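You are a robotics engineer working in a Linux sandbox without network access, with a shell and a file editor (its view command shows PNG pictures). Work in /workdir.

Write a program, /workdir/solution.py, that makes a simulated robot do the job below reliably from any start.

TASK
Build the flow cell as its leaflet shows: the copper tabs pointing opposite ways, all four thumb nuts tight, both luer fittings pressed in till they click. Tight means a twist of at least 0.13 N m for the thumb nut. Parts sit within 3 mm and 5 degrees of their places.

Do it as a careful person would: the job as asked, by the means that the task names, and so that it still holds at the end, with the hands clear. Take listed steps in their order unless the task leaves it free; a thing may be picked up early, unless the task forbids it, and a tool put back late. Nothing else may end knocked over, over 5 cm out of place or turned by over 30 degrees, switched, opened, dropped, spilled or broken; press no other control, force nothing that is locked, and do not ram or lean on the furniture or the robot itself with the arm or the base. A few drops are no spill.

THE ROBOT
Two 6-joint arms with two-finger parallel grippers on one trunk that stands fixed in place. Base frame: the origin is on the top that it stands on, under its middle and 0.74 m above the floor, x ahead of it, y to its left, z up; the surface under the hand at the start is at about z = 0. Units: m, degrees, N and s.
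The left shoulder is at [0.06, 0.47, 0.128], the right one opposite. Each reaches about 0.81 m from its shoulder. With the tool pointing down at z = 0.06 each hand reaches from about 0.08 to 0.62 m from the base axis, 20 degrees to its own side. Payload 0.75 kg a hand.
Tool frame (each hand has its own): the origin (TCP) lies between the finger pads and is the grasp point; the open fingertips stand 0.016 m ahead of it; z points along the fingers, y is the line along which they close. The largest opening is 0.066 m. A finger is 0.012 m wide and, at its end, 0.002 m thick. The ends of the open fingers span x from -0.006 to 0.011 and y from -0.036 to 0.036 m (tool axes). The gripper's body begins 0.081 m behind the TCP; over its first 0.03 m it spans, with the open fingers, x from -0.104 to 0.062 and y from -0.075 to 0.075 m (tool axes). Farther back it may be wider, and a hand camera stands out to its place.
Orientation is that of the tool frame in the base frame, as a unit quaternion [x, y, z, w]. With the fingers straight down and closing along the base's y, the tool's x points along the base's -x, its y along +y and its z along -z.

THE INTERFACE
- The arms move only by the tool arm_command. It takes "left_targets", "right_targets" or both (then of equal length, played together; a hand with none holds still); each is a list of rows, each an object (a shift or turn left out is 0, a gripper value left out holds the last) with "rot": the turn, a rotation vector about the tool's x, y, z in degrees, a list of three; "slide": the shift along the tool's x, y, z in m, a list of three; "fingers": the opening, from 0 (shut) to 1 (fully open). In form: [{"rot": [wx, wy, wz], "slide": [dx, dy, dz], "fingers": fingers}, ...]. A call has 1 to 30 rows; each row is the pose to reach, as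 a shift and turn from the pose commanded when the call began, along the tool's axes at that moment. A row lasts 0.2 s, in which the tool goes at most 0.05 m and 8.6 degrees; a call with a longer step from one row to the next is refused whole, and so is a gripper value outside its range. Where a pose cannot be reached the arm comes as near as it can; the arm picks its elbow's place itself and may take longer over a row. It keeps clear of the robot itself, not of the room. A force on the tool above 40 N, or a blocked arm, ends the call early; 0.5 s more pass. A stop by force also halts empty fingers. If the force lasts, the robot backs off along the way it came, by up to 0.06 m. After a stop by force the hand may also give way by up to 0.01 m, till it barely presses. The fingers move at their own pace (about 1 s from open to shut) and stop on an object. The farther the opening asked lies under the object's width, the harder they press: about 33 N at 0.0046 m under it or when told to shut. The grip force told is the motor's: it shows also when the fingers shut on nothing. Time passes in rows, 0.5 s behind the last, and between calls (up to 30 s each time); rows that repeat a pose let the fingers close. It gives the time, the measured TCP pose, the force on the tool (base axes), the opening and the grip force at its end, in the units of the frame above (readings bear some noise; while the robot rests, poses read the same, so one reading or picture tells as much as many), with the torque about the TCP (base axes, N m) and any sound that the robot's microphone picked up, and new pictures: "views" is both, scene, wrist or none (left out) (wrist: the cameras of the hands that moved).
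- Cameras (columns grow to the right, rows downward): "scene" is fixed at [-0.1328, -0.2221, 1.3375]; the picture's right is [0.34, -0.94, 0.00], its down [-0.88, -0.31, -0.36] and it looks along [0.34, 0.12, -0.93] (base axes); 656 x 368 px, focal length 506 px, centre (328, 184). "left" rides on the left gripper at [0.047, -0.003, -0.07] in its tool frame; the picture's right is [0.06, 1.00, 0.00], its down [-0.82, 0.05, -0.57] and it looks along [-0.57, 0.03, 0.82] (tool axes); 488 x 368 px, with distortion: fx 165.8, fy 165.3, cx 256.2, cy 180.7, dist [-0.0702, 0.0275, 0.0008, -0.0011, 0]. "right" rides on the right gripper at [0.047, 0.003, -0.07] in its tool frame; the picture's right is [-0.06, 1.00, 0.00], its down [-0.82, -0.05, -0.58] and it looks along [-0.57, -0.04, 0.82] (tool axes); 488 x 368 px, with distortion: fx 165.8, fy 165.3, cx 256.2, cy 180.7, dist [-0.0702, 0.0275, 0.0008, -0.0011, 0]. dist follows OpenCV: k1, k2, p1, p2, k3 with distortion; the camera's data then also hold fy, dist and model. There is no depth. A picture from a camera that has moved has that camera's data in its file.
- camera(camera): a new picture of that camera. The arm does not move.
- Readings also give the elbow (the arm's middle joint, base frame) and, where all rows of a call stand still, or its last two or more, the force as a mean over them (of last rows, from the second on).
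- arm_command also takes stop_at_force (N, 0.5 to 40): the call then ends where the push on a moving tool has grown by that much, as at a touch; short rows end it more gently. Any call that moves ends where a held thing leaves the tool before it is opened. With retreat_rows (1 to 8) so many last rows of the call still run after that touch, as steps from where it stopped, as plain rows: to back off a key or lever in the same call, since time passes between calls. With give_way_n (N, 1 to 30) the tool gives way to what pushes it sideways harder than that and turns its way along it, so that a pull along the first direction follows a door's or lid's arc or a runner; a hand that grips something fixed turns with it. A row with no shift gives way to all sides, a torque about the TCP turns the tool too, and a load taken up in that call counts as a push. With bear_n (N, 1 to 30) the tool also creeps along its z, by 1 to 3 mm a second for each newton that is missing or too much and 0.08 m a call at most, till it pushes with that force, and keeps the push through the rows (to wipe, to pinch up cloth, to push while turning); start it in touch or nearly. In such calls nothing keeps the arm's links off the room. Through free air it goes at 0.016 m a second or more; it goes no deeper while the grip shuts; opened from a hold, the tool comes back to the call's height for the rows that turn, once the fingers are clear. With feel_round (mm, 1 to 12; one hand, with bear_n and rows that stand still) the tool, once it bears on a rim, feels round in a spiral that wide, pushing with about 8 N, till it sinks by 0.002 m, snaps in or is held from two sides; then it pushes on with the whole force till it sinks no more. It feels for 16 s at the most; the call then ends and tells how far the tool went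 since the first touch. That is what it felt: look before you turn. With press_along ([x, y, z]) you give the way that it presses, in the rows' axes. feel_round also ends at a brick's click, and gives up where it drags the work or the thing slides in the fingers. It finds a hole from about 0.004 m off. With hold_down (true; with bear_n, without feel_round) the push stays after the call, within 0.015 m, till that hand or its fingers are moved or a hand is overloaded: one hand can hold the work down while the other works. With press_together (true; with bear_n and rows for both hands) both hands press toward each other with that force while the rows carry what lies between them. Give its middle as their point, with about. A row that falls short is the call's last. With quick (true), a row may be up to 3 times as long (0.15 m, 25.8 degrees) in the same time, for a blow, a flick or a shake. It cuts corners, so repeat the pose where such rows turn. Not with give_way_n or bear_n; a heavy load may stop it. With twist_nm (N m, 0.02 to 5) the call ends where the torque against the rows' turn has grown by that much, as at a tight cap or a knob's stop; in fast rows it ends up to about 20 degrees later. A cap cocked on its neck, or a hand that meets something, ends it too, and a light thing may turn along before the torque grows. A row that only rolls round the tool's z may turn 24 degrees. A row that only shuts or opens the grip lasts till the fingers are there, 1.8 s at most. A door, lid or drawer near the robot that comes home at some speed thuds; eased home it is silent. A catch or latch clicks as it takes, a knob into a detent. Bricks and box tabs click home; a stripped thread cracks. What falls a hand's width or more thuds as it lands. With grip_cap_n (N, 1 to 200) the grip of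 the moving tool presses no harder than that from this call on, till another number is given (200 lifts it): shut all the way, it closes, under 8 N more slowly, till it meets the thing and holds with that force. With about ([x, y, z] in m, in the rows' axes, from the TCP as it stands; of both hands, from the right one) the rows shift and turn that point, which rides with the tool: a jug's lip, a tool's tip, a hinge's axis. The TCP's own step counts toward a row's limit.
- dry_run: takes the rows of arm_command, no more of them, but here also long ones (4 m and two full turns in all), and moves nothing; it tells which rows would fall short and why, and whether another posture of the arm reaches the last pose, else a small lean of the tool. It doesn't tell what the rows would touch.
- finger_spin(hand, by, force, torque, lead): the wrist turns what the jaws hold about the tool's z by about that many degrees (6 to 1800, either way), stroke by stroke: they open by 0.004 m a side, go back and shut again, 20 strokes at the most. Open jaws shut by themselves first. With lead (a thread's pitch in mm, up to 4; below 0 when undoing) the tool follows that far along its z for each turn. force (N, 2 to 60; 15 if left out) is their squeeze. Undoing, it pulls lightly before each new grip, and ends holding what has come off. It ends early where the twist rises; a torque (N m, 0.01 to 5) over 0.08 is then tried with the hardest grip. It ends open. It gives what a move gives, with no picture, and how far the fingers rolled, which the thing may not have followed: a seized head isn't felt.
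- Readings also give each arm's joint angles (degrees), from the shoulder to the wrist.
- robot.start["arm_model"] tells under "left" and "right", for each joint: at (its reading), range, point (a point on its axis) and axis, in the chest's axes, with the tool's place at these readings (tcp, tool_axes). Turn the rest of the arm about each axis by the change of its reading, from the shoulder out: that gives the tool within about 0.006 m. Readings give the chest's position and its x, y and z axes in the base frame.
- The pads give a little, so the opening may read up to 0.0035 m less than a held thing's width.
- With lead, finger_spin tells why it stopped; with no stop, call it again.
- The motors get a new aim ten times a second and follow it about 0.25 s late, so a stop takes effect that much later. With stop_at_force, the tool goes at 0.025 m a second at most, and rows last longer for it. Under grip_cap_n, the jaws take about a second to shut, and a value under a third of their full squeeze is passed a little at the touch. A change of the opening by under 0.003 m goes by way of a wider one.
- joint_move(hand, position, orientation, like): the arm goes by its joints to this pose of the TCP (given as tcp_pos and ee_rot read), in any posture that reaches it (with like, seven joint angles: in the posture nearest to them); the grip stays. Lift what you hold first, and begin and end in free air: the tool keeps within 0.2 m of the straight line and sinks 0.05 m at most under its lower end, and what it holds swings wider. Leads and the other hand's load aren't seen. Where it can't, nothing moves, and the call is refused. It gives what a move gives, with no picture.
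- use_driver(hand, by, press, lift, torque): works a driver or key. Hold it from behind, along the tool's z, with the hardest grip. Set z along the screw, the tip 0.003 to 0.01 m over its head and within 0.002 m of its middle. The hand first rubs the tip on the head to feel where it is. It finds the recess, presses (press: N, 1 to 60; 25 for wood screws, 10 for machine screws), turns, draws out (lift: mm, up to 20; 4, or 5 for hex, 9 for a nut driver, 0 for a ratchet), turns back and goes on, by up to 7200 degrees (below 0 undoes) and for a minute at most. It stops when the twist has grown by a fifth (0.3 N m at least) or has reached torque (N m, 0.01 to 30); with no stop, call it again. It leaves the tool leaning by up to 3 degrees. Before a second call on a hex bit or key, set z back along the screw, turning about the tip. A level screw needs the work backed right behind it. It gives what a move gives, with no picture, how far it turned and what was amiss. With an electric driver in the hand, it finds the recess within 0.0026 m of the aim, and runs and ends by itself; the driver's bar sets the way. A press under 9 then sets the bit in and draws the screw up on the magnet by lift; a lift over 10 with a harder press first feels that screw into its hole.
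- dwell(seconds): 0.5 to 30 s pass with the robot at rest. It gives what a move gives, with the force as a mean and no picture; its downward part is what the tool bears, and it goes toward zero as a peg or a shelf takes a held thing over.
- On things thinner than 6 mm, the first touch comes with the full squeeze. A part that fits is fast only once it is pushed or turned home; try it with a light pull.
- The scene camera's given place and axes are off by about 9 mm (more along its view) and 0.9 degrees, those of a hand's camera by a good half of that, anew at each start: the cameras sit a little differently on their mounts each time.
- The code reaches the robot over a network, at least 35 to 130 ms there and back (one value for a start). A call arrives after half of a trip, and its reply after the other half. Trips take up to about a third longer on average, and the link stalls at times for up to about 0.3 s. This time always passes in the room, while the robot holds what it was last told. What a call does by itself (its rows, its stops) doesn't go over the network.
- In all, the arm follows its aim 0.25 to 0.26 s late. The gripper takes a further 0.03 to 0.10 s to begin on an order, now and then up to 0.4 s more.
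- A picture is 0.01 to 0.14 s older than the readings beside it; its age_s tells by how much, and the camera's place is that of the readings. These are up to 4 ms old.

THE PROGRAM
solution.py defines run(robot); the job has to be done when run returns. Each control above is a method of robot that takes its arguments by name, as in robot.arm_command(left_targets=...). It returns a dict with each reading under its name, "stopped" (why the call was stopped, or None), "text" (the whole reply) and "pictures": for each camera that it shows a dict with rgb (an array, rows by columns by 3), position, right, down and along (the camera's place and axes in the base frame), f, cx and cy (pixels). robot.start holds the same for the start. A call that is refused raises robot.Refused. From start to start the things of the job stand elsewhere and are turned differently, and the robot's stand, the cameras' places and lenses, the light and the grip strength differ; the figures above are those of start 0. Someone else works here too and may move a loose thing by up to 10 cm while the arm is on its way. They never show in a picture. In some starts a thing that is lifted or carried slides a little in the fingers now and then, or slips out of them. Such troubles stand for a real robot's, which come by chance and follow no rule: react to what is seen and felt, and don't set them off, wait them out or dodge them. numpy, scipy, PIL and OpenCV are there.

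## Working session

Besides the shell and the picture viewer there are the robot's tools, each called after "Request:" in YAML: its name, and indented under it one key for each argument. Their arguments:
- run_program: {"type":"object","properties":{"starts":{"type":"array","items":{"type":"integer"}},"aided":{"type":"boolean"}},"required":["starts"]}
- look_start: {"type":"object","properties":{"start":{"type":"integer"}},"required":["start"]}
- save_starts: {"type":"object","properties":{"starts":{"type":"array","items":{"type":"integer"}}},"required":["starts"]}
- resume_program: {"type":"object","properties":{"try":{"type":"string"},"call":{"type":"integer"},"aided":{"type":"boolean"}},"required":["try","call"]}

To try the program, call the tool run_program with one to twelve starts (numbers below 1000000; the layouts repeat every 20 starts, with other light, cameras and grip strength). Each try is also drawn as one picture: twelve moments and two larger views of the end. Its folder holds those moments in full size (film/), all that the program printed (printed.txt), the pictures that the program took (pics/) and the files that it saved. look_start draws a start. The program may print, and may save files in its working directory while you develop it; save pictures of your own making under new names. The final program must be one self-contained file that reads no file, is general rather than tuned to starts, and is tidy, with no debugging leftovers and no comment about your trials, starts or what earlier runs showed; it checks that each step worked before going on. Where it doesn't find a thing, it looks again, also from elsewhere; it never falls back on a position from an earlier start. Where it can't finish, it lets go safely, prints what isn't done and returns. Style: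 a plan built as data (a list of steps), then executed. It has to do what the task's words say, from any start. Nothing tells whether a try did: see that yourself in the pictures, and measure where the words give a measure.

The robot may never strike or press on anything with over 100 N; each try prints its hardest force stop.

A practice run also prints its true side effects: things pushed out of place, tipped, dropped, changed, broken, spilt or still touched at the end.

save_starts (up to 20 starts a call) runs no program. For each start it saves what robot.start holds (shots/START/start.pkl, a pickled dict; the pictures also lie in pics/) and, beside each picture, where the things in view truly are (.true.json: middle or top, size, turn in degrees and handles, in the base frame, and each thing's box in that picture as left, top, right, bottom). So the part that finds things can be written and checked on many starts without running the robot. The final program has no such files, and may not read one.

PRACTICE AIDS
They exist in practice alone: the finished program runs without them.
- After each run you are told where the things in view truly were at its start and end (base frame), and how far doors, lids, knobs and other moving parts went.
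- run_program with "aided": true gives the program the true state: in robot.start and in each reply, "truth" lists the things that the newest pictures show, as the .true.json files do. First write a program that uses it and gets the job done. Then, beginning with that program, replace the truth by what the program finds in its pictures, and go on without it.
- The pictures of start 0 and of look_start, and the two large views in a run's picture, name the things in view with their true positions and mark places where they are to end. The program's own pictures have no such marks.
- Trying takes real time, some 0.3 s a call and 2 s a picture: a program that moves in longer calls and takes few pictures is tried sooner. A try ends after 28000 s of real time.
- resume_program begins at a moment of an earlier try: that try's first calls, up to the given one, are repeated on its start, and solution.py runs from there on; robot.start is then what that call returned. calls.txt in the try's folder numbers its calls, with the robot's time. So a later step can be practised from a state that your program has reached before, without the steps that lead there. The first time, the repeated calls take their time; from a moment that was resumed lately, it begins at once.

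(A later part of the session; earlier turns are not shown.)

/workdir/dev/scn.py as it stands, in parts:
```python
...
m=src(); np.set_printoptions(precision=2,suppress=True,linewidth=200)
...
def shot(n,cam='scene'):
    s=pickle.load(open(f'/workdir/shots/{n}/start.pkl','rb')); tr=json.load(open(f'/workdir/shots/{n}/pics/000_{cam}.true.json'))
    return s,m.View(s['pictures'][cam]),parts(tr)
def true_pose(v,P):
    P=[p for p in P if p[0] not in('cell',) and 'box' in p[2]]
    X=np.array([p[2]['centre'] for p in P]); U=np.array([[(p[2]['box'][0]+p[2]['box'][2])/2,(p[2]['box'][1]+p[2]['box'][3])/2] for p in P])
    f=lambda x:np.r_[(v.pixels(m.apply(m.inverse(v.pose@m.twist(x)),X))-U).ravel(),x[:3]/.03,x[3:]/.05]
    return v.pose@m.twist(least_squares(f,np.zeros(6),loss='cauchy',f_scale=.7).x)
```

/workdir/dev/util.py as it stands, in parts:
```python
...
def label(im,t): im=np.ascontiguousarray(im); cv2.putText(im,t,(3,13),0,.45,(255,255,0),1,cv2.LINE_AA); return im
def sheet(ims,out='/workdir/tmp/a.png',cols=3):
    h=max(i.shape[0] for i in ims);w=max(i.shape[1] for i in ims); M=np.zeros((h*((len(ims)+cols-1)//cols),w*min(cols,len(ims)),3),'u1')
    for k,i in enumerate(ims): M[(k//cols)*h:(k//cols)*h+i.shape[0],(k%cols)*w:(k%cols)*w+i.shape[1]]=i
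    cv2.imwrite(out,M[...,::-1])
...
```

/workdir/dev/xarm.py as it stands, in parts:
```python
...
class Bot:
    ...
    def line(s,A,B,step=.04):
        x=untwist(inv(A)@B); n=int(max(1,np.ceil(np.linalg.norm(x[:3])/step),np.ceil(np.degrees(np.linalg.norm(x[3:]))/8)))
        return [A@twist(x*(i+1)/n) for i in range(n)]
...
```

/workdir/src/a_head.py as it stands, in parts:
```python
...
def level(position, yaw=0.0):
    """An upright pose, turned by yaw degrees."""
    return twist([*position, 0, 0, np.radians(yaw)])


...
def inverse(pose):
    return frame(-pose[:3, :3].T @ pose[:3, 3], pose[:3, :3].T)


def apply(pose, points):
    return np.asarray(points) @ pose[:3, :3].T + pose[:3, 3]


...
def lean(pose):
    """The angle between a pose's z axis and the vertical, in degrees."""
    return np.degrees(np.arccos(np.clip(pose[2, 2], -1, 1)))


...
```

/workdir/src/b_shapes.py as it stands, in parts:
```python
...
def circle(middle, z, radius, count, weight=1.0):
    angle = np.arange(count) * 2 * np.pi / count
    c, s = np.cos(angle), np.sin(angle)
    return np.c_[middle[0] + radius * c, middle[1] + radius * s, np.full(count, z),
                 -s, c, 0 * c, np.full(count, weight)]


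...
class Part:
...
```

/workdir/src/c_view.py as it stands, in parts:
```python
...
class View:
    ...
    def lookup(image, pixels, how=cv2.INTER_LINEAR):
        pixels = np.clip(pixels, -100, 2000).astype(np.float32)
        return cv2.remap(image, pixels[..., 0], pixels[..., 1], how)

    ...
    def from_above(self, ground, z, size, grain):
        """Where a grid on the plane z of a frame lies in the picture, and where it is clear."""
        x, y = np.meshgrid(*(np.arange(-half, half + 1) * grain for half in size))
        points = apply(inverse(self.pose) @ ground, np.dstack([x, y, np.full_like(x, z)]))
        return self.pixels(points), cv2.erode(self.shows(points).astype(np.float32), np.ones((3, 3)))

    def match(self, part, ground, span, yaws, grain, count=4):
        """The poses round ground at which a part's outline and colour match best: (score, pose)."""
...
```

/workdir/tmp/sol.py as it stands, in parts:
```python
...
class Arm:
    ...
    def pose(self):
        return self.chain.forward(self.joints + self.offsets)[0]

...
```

```bash
cd /workdir/dev; cat > c4.py <<'E'
from scn import *
ims=[]
for n in map(int,sys.argv[1:]):
    s,v,P=shot(n); G=m.level((.35,-.15,0),-90); g=.003
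    px,cl=v.from_above(G,0.016,(240,135),g); im=v.lookup(v.rgb,px)[::-1].copy()
    uv=lambda p:(int(round(240+m.apply(m.inverse(G),p)[0]/g)),int(round(135-m.apply(m.inverse(G),p)[1]/g)))
    for k,c in(('nut',(255,0,0)),('luer',(0,0,255))):
        for sc,T in v.match(m.Part(k,None),m.level((.31,-.15,0)),(.36,.62),(0,),.0015,8):
            if sc>.55: cv2.circle(im,uv(T[:3,3]),7,c,1); cv2.putText(im,'%d'%(sc*100),np.add(uv(T[:3,3]),(7,0)).tolist(),0,.33,c,1)
    for x in(0,.5,.6): cv2.line(im,uv([x,.5,0]),uv([x,.45,0]),(0,255,0)); cv2.line(im,uv([x,-.8,0]),uv([x,-.75,0]),(0,255,0))
    ims.append(label(im,str(n)))
sheet(ims,cols=4)
E
python3 c4.py 0 1 2 3 4 5 6 7 8 9 10 11 12 13 14 15 16 17 18 19
```

```text
(no output)
```

View /workdir/tmp/a.png

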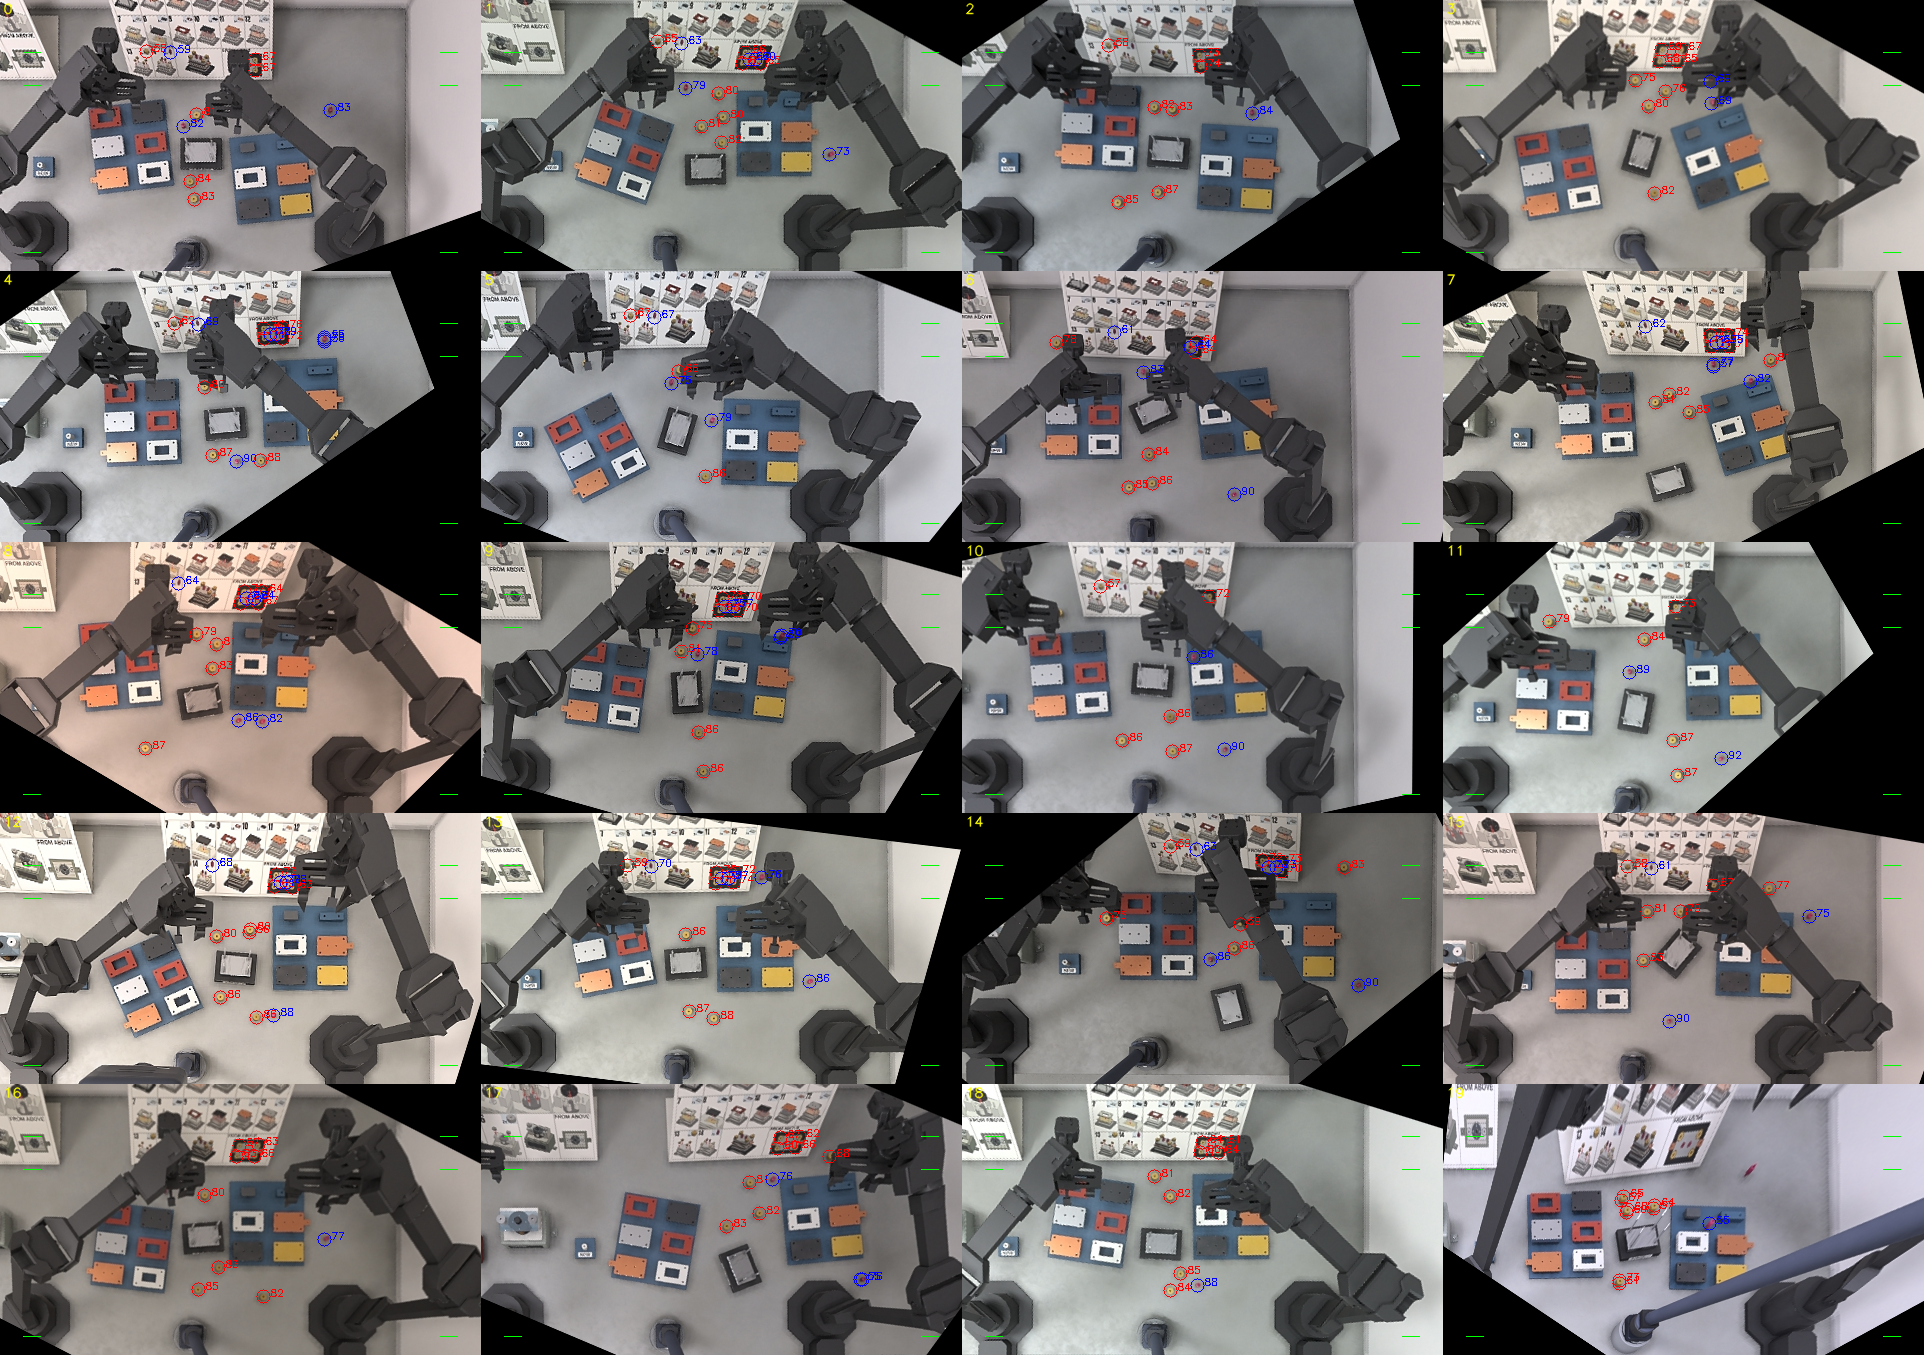

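```bash
cd /workdir/dev; python3 - <<'E'
from scn import *
s,v,P=shot(6); T=true_pose(v,P)
def ray(u): return T[:3,:3]@np.r_[(np.array(u)-v.centre)/v.focal,1]
o=T[:3,3]; BL,BR=[o-ray(u)*o[2]/ray(u)[2] for u in((222,136),(375,136))]
print(BL,BR)
f=lambda d:(o+d[1]*ray((381,39)))-(o+d[0]*ray((216,39)))-(BR-BL)
d=least_squares(f,[1.3,1.3]).x; print(o+d[0]*ray((216,39)),o+d[1]*ray((381,39)))
for n in range(20):
    s,v,P=shot(n); print(n,v.pose[:3,3],round(180-m.lean(v.pose)),v.focal[0],v.rgb.shape[:2],end=' | ')
ims=[]
for n in (19,10): ims.append(cv2.resize(shot(n)[1].rgb,None,fx=1.45,fy=1.45,interpolation=cv2.INTER_CUBIC))
for n,c in ((10,'right'),(13,'right'),(9,'right'),(7,'left')): ims.append(cv2.resize(shot(n,c)[1].rgb,None,fx=1.45,fy=1.45,interpolation=cv2.INTER_CUBIC))
sheet(ims,cols=2)
E
```

```text
[0.54 0.23 0.  ] [ 0.52 -0.21  0.  ]
[0.74 0.22 0.18] [ 0.73 -0.23  0.18]
0 [-0.13 -0.22  1.34] 21 505.5 (368, 656) | 1 [-0.03  0.06  1.  ] 18 374.3 (368, 656) | 2 [-0.06 -0.24  1.02] 24 482.5 (368, 656) | 3 [-0.05  0.16  0.98] 19 378.2 (368, 656) | 4 [ 0.01 -0.25  1.04] 23 505.5 (368, 656) | 5 [-0.1   0.13  0.97] 23 408.0 (368, 656) | 6 [-0.08 -0.02  1.36] 18 505.5 (368, 656) | 7 [-0.09 -0.32  1.03] 23 461.9 (368, 656) | 8 [0.02 0.19 0.98] 22 460.4 (368, 656) | 9 [-0.09  0.11  0.99] 23 451.9 (368, 656) | 10 [-0.04 -0.06  1.04] 17 431.8 (368, 656) | 11 [ 0.04 -0.18  1.02] 17 466.3 (368, 656) | 12 [-0.14 -0.09  1.02] 22 453.3 (368, 656) | 13 [ 0.07 -0.03  1.02] 13 484.3 (368, 656) | 14 [ 0.05 -0.43  1.1 ] 17 472.3 (368, 656) | 15 [ 0.03 -0.06  1.06] 13 425.6 (368, 656) | 16 [-0.01  0.12  1.  ] 17 379.6 (368, 656) | 17 [-0.03  0.13  1.15] 20 461.8 (368, 656) | 18 [0.11 0.07 1.06] 10 365.1 (368, 656) | 19 [-0.35  0.44  0.68] 54 505.5 (368, 656) | 
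```

View /workdir/tmp/a.png

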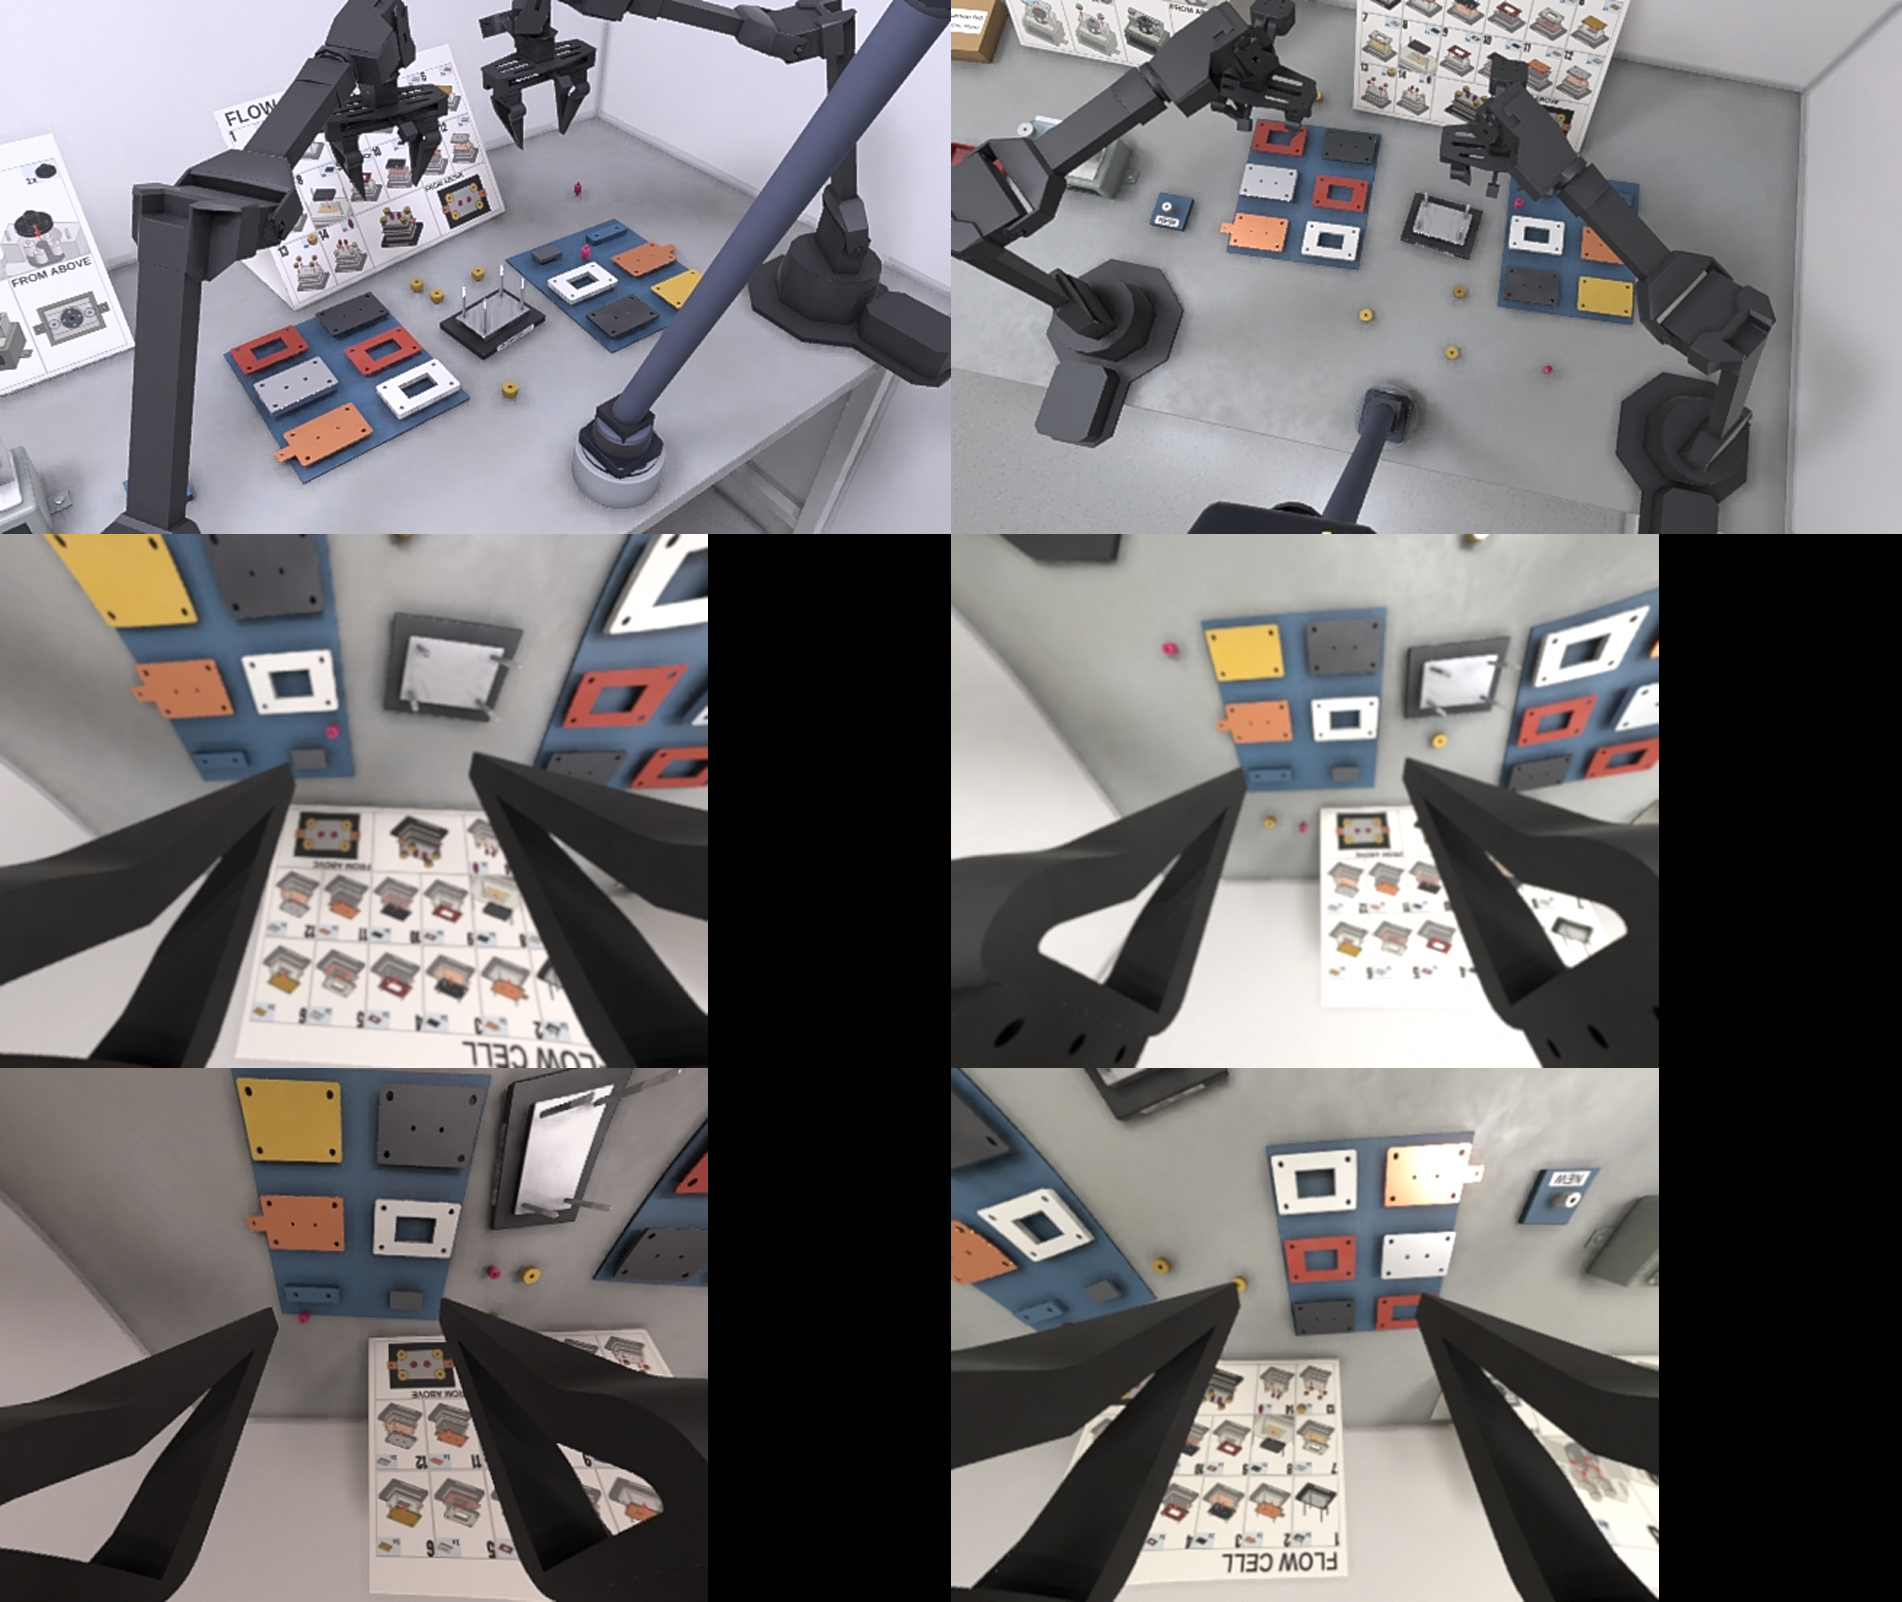

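```bash
cd /workdir; wc -l src/* dev/*; cat src/a_head.py src/b_shapes.py
```

```text
    99 src/a_head.py
   258 src/b_shapes.py
   194 src/c_view.py
   375 src/d_arm.py
   235 src/f_skills.py
     7 dev/build.py
    19 dev/c1.py
    28 dev/c2.py
    21 dev/c3.py
    12 dev/c4.py
    84 dev/e1.py
    23 dev/e10.py
    21 dev/e11.py
    10 dev/e2.py
   123 dev/e2lib.py
    17 dev/e3.py
    24 dev/e4.py
    31 dev/e5.py
    24 dev/e6.py
    10 dev/e7.py
    21 dev/e8.py
    29 dev/e9.py
    25 dev/fits.py
    17 dev/kin0.py
    26 dev/m1.py
    43 dev/m2.py
    17 dev/m3.py
    19 dev/m4.py
    13 dev/m5.py
    15 dev/m6.py
    21 dev/m7.py
    55 dev/m8.py
    14 dev/mont.py
    66 dev/rec.py
    21 dev/scn.py
    10 dev/t1.py
    18 dev/t2.py
    20 dev/t3.py
    22 dev/t4.py
    40 dev/util.py
    87 dev/vis0.py
    32 dev/xarm.py
   135 dev/xbase.py
    32 dev/xlib.py
  2413 total
"""Builds the flow cell of the leaflet with two soft arms, guided by their hand cameras.

Lengths are in metres and poses are 4 x 4 matrices in the base frame. The frame of a
part lies in the middle of its underside, with x along its long side.
"""
from dataclasses import dataclass, field
from functools import cached_property

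import cv2
import numpy as np
from scipy.spatial.transform import Rotation

MM = 0.001


class Trouble(Exception):
    """A step did not work out as it should."""


class Dropped(Trouble):
    """The part has left the fingers."""


# ---------------------------------------------------------------- geometry

def frame(position=(0, 0, 0), rotation=None):
    pose = np.eye(4)
    pose[:3, 3] = position
    if rotation is not None:
        pose[:3, :3] = rotation
    return pose


def twist(step):
    """The pose given by a shift and a rotation vector."""
    return frame(step[:3], cv2.Rodrigues(np.array(step[3:], float))[0])


def untwist(pose):
    return np.r_[pose[:3, 3], Rotation.from_matrix(pose[:3, :3]).as_rotvec()]


def level(position, yaw=0.0):
    """An upright pose, turned by yaw degrees."""
    return twist([*position, 0, 0, np.radians(yaw)])


def pointing_down(position, yaw=0.0, tilt=0.0):
    """A tool pose; with tilt, the fingers point forward and the camera comes lower."""
    return level(position, yaw) @ twist([0, 0, 0, 0, np.radians(180 - tilt), 0])


def inverse(pose):
    return frame(-pose[:3, :3].T @ pose[:3, 3], pose[:3, :3].T)


def apply(pose, points):
    return np.asarray(points) @ pose[:3, :3].T + pose[:3, 3]


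def raised(pose, height):
    return frame((0, 0, height)) @ pose


def at_height(pose, z):
    return raised(pose, z - pose[2, 3])


def heading(pose):
    """The yaw of a part or of the tool in degrees, read off its y axis."""
    return np.degrees(np.arctan2(-pose[0, 1], pose[1, 1]))


def lean(pose):
    """The angle between a pose's z axis and the vertical, in degrees."""
    return np.degrees(np.arccos(np.clip(pose[2, 2], -1, 1)))


def wrap(angle, period=360):
    return (angle + period / 2) % period - period / 2


def apart(a, b):
    """The distance between two poses along the table."""
    return np.hypot(*(a[:2, 3] - b[:2, 3]))


def between(a, b, share):
    return a @ twist(untwist(inverse(a) @ b) * share)


def unit(vectors):
    return vectors / (np.linalg.norm(vectors, axis=-1, keepdims=True) + 1e-12)



def ramp(value, low, high):
    """Zero at low, one at high."""
    return np.clip((value - low) / (high - low), 0, 1)

# ---------------------------------------------------------------- the parts' shapes

PLATE = np.array([45, 29]) * MM
WINDOW = np.array([22, 14]) * MM
FELT = np.array([21.35, 13.35]) * MM
SLAB = np.array([62, 46]) * MM
SLAB_TOP, FLOOR_TOP, ROD_TOP = 12 * MM, 24 * MM, 82 * MM
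RODS = np.array([(36, 21), (-36, -21), (36, -21), (-36, 21)]) * MM
PORTS = np.array([(13, 0), (-13, 0)]) * MM
REST_HEIGHT = 15 * MM
NUT_RADIUS = 10.2 * MM
LUER_RADIUS, LUER_STEM, LUER_SHOULDER = 6.2 * MM, 8 * MM, 23 * MM
HEIGHT = {"copper": 2 * MM, "graphite": 5 * MM, "gasket": 2 * MM, "frame": 8 * MM,
          "membrane": 2 * MM, "end plate": 10 * MM, "felt": 7 * MM, "nut": 16 * MM,
          "luer": 30 * MM}
PLATES = ("copper", "graphite", "gasket", "frame", "membrane", "end plate")
ROUND = ("nut", "luer")
HUES = {"luer": -24, "gasket": 9, "copper": 38, "nut": 72, "membrane": 73}
DARK, SHINY = ("graphite", "felt", "cell"), ("copper", "nut")
GRIP_WIDTH = {**dict.fromkeys(PLATES, 2 * PLATE[1]), "felt": 2 * FELT[1],
              "nut": 2 * NUT_RADIUS, "luer": 2 * LUER_RADIUS}


def segment(a, b, count, weight=1.0):
    """Edge samples along a line: rows of point, tangent and weight."""
    a, b = np.array(a, float), np.array(b, float)
    share = (np.arange(count)[:, None] + 0.5) / count
    return np.c_[a + share * (b - a), np.tile(unit(b - a), (count, 1)), np.full(count, weight)]


def circle(middle, z, radius, count, weight=1.0):
    angle = np.arange(count) * 2 * np.pi / count
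    c, s = np.cos(angle), np.sin(angle)
    return np.c_[middle[0] + radius * c, middle[1] + radius * s, np.full(count, z),
                 -s, c, 0 * c, np.full(count, weight)]


def rectangle(half, z, weight=1.0, x=0.0):
    corners = np.array([(1, -1), (1, 1), (-1, 1), (-1, -1), (1, -1)]) * half + (x, 0)
    sides = []
    for a, b in zip(corners, corners[1:]):
        trim = 2.5 * MM * unit(b - a)
        count = int(np.linalg.norm(b - a) / (3 * MM))
        sides.append(segment((*(a + trim), z), (*(b - trim), z), count, weight))
    return np.vstack(sides)


def block(half, bottom, top, eye, aloft=False):
    """The edges of a block that show from the eye; a wall seen edge-on blurs its rim.

    The foot of a wall is lost in its shadow, unless the block is aloft.
    """
    rim = rectangle(half, top)
    sight = eye - rim[:, :3]
    facing = sight[:, 0] * rim[:, 4] - sight[:, 1] * rim[:, 3]
    wall = (top - bottom) * facing / (sight ** 2).sum(1)
    if aloft:
        rim[wall > 0, 2] = bottom
        return rim
    rim[(wall > 0.003) & (wall < 0.018), 6] = 0.15
    return np.vstack([rim, rectangle(half, bottom, 0.2)[wall >= 0.018]])


def barrel(middle, radius, bottom, top, eye, count, weight=1.0):
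    """The two outlines of an upright cylinder's wall."""
    sight = eye[:2] - middle
    near = min(radius / (np.linalg.norm(sight) + 1e-9), 1.0)
    toward = unit(sight)
    across = np.array([-toward[1], toward[0]]) * np.sqrt(1 - near ** 2)
    feet = [middle + radius * (near * toward + side * across) for side in (1, -1)]
    weight *= np.linalg.norm(sight) > max(1.5 * radius, 0.2 * abs(eye[2] - top))
    return np.vstack([segment((*foot, bottom), (*foot, top), count, weight) for foot in feet])


def near_arc(radius, z, eye, count, weight=1.0):
    """The part of a cylinder's rim that lies toward the eye."""
    rim = circle((0, 0), z, radius, count, weight)
    sight = unit(eye - rim[:, :3])
    return rim[(sight[:, :2] * rim[:, :2]).sum(1) > 0.15 * radius]


def top_face(kind):
    """The edges on the upper side of a part."""
    z = HEIGHT[kind]
    if kind == "nut":
        return np.vstack([circle((0, 0), z, NUT_RADIUS, 36), circle((0, 0), z, 2.6 * MM, 14)])
    if kind == "luer":
        return circle((0, 0), LUER_SHOULDER, LUER_RADIUS, 24)
    if kind == "felt":
        return rectangle(FELT, z)
    return np.vstack([rectangle(PLATE, z), markings(kind)])


def markings(kind):
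    """The holes, the window and the tab of a plate."""
    z = HEIGHT[kind]
    edges = [circle(rod, z, 3 * MM, 12) for rod in RODS]
    if kind in ("gasket", "frame"):
        edges.append(rectangle(WINDOW, z))
    elif kind != "membrane":
        edges += [circle(port, z, 1.9 * MM, 8) for port in PORTS]
    if kind == "copper":
        tab = rectangle(np.array([10, 8]) * MM, z, x=55 * MM)
        edges += [tab[tab[:, 0] > 46 * MM], circle((57.5 * MM, 0), z, 2 * MM, 8)]
    return np.vstack(edges)


def inset(kind, points):
    """How far points lie inside a part's outline as seen from above; below zero outside."""
    def box(half, x=0.0):
        return (half - np.abs(points - (x, 0))).min(-1)

    if kind in ROUND:
        return GRIP_WIDTH[kind] / 2 - np.linalg.norm(points, axis=-1)
    if kind == "felt":
        return box(FELT)
    if kind == "cell":
        return np.minimum(box(SLAB), -box(PLATE + 2 * MM))
    if kind == "copper":
        return np.maximum(box(PLATE), box(np.array([20, 8]) * MM, 45 * MM))
    return np.minimum(box(PLATE), -box(WINDOW)) if kind in ("gasket", "frame") else box(PLATE)


def hidden(points, eye, pose, half):
    """Which points a box hides from the eye."""
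    local = inverse(pose)
    start = apply(local, points)
    way = apply(local, eye) - start
    way[np.abs(way) < 1e-9] = 1e-9
    ends = np.stack([(-half - start) / way, (half - start) / way])
    enter, leave = ends.min(0).max(1), ends.max(0).min(1)
    return (enter < leave) & (leave > 0) & (enter < 1)


def solid(half, bottom, top, middle=(0, 0)):
    """A box as its pose and half sizes."""
    return frame((*middle, (bottom + top) / 2)), np.r_[half, (top - bottom) / 2]


def unhidden(edges, eye, boxes):
    for pose, half in boxes:
        edges = edges[~hidden(edges[:, :3], eye, pose, half)]
    return edges


def luer_edges(eye, aloft):
    middle, top, thin = np.zeros(2), HEIGHT["luer"], np.full(2, 2.4 * MM)
    stem = np.vstack([near_arc(1.8 * MM, 0, eye, 14), barrel(middle, 1.8 * MM, 0, LUER_STEM, eye, 6)])
    stem = unhidden(stem, eye, [solid(np.full(2, LUER_RADIUS), LUER_STEM - 0.5 * MM, top)])
    foot = near_arc(LUER_RADIUS, LUER_STEM, eye, 24)
    rim = unhidden(top_face("luer"), eye, [solid(thin, LUER_SHOULDER, top)])
    return np.vstack([stem * np.r_[np.ones(6), 1 if aloft else 0.3], foot, rim,
                      barrel(middle, LUER_RADIUS, LUER_STEM, LUER_SHOULDER, eye, 8),
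                      barrel(middle, 2.1 * MM, LUER_SHOULDER + 1 * MM, top - 1 * MM, eye, 3, 0.7),
                      circle(middle, top, 2.1 * MM, 10, 0.5)])


@dataclass(eq=False)
class Part:
    kind: str
    pose: np.ndarray

    def faces(self):
        """Flat outlines by which to search for the part."""
        return [top_face(self.kind)]

    def edges(self, eye, aloft=False):
        """The edges that show from an eye point, both in the part's frame."""
        top = HEIGHT[self.kind]
        if self.kind == "nut":
            return np.vstack([top_face("nut"), near_arc(NUT_RADIUS, 4 * MM, eye, 36, 0.2),
                              barrel(np.zeros(2), NUT_RADIUS, 5 * MM, top, eye, 4, 0.5)])
        if self.kind == "luer":
            return luer_edges(eye, aloft)
        if self.kind == "felt":
            return block(FELT, 0, top, eye, aloft)
        edges = block(PLATE, 0, top, eye, aloft)
        if self.kind == "copper":
            edges = edges[(edges[:, 0] < 44 * MM) | (np.abs(edges[:, 1]) > 9 * MM)]
        return np.vstack([edges, markings(self.kind)])

    def outline(self, eye):
        """The edges that show while the part is in the fingers."""
        return self.edges(eye, aloft=True)

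    def boxes(self):
        """Boxes that hold the part, in its frame."""
        round_ones = {"nut": np.full(2, NUT_RADIUS), "luer": np.full(2, LUER_RADIUS), "felt": FELT}
        top = HEIGHT[self.kind]
        boxes = [solid(round_ones.get(self.kind, PLATE) + 1 * MM, 0, top)]
        if self.kind == "copper":
            boxes.append(solid(np.array([11, 9]) * MM, 0, top, (55 * MM, 0)))
        return boxes


@dataclass(eq=False)
class Cell(Part):
    """The base with all that has been fitted on it; their poses are in the base's frame."""
    fitted: list = field(default_factory=list)

    def plates(self):
        return [part for part in self.fitted if part.kind in PLATES]

    def top(self):
        return FLOOR_TOP + sum(HEIGHT[plate.kind] for plate in self.plates())

    def faces(self):
        return [rectangle(SLAB, SLAB_TOP), rectangle(PLATE, self.top())]

    def rods(self):
        return [solid(np.full(2, 3 * MM), self.top(), ROD_TOP, rod) for rod in RODS]

    def boxes(self):
        return [solid(SLAB, 0, SLAB_TOP), solid(PLATE, SLAB_TOP, self.top()), *self.rods(),
                *self.fittings()]

    def fittings(self):
        """Boxes round what stands out of the stack: tabs, nuts and luers."""
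        return [(part.pose @ pose, half) for part in self.fitted
                for pose, half in part.boxes()[part.kind in (*PLATES, "felt"):]]

    def edges(self, eye):
        top = self.top()
        stack = solid(PLATE + 1.5 * MM, SLAB_TOP, top)
        slab = unhidden(block(SLAB, 0, SLAB_TOP, eye), eye, [stack])
        face = block(PLATE, SLAB_TOP, top, eye)
        if self.plates():
            face[:, 6] *= 0.25
        edges = unhidden(np.vstack([slab, face]), eye, self.rods() + self.fittings())
        if top < ROD_TOP - 20 * MM:
            rods = [barrel(rod, 2.5 * MM, top + 3 * MM, ROD_TOP - 5 * MM, eye,
                           int((ROD_TOP - top) / (6 * MM)), 0.7) for rod in RODS]
            edges = np.vstack([edges, *rods])
        return edges


FINGERTIP = 16 * MM
FULL_OPENING = 66 * MM


def finger_edges(opening):
    """The fingers' outlines in the tool frame, each with the finger on its right-hand side."""
    lines = [((-2.71, 0.34, 12.3), (-18.72, 4.79, -31.7), 30), ((7.7, 0, 16), (-0.3, 0, 16), 6),
             ((12.9, 11.53, -6.7), (9.22, 2.96, 12.3), 20)]
    edges = []
    for side in (1, -1):
        for a, b, count in lines:
            ends = (np.array([a, b]) * MM + (0, opening / 2, 0)) * (1, side, 1)
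            edges.append(segment(*ends[::side], count))
    return np.vstack(edges)


def finger_outlines(opening):
    outline = np.array([(-30, 7, -58), (-18.7, 4.3, -31.7), (-2.2, -0.7, 16.5), (9.2, -0.7, 17),
                        (14, 12, -6.7), (26, 26, -25), (33, 70, -40), (0, 90, -65)]) * MM
    return [(outline + (0, opening / 2, 0)) * (1, side, 1) for side in (1, -1)]
```

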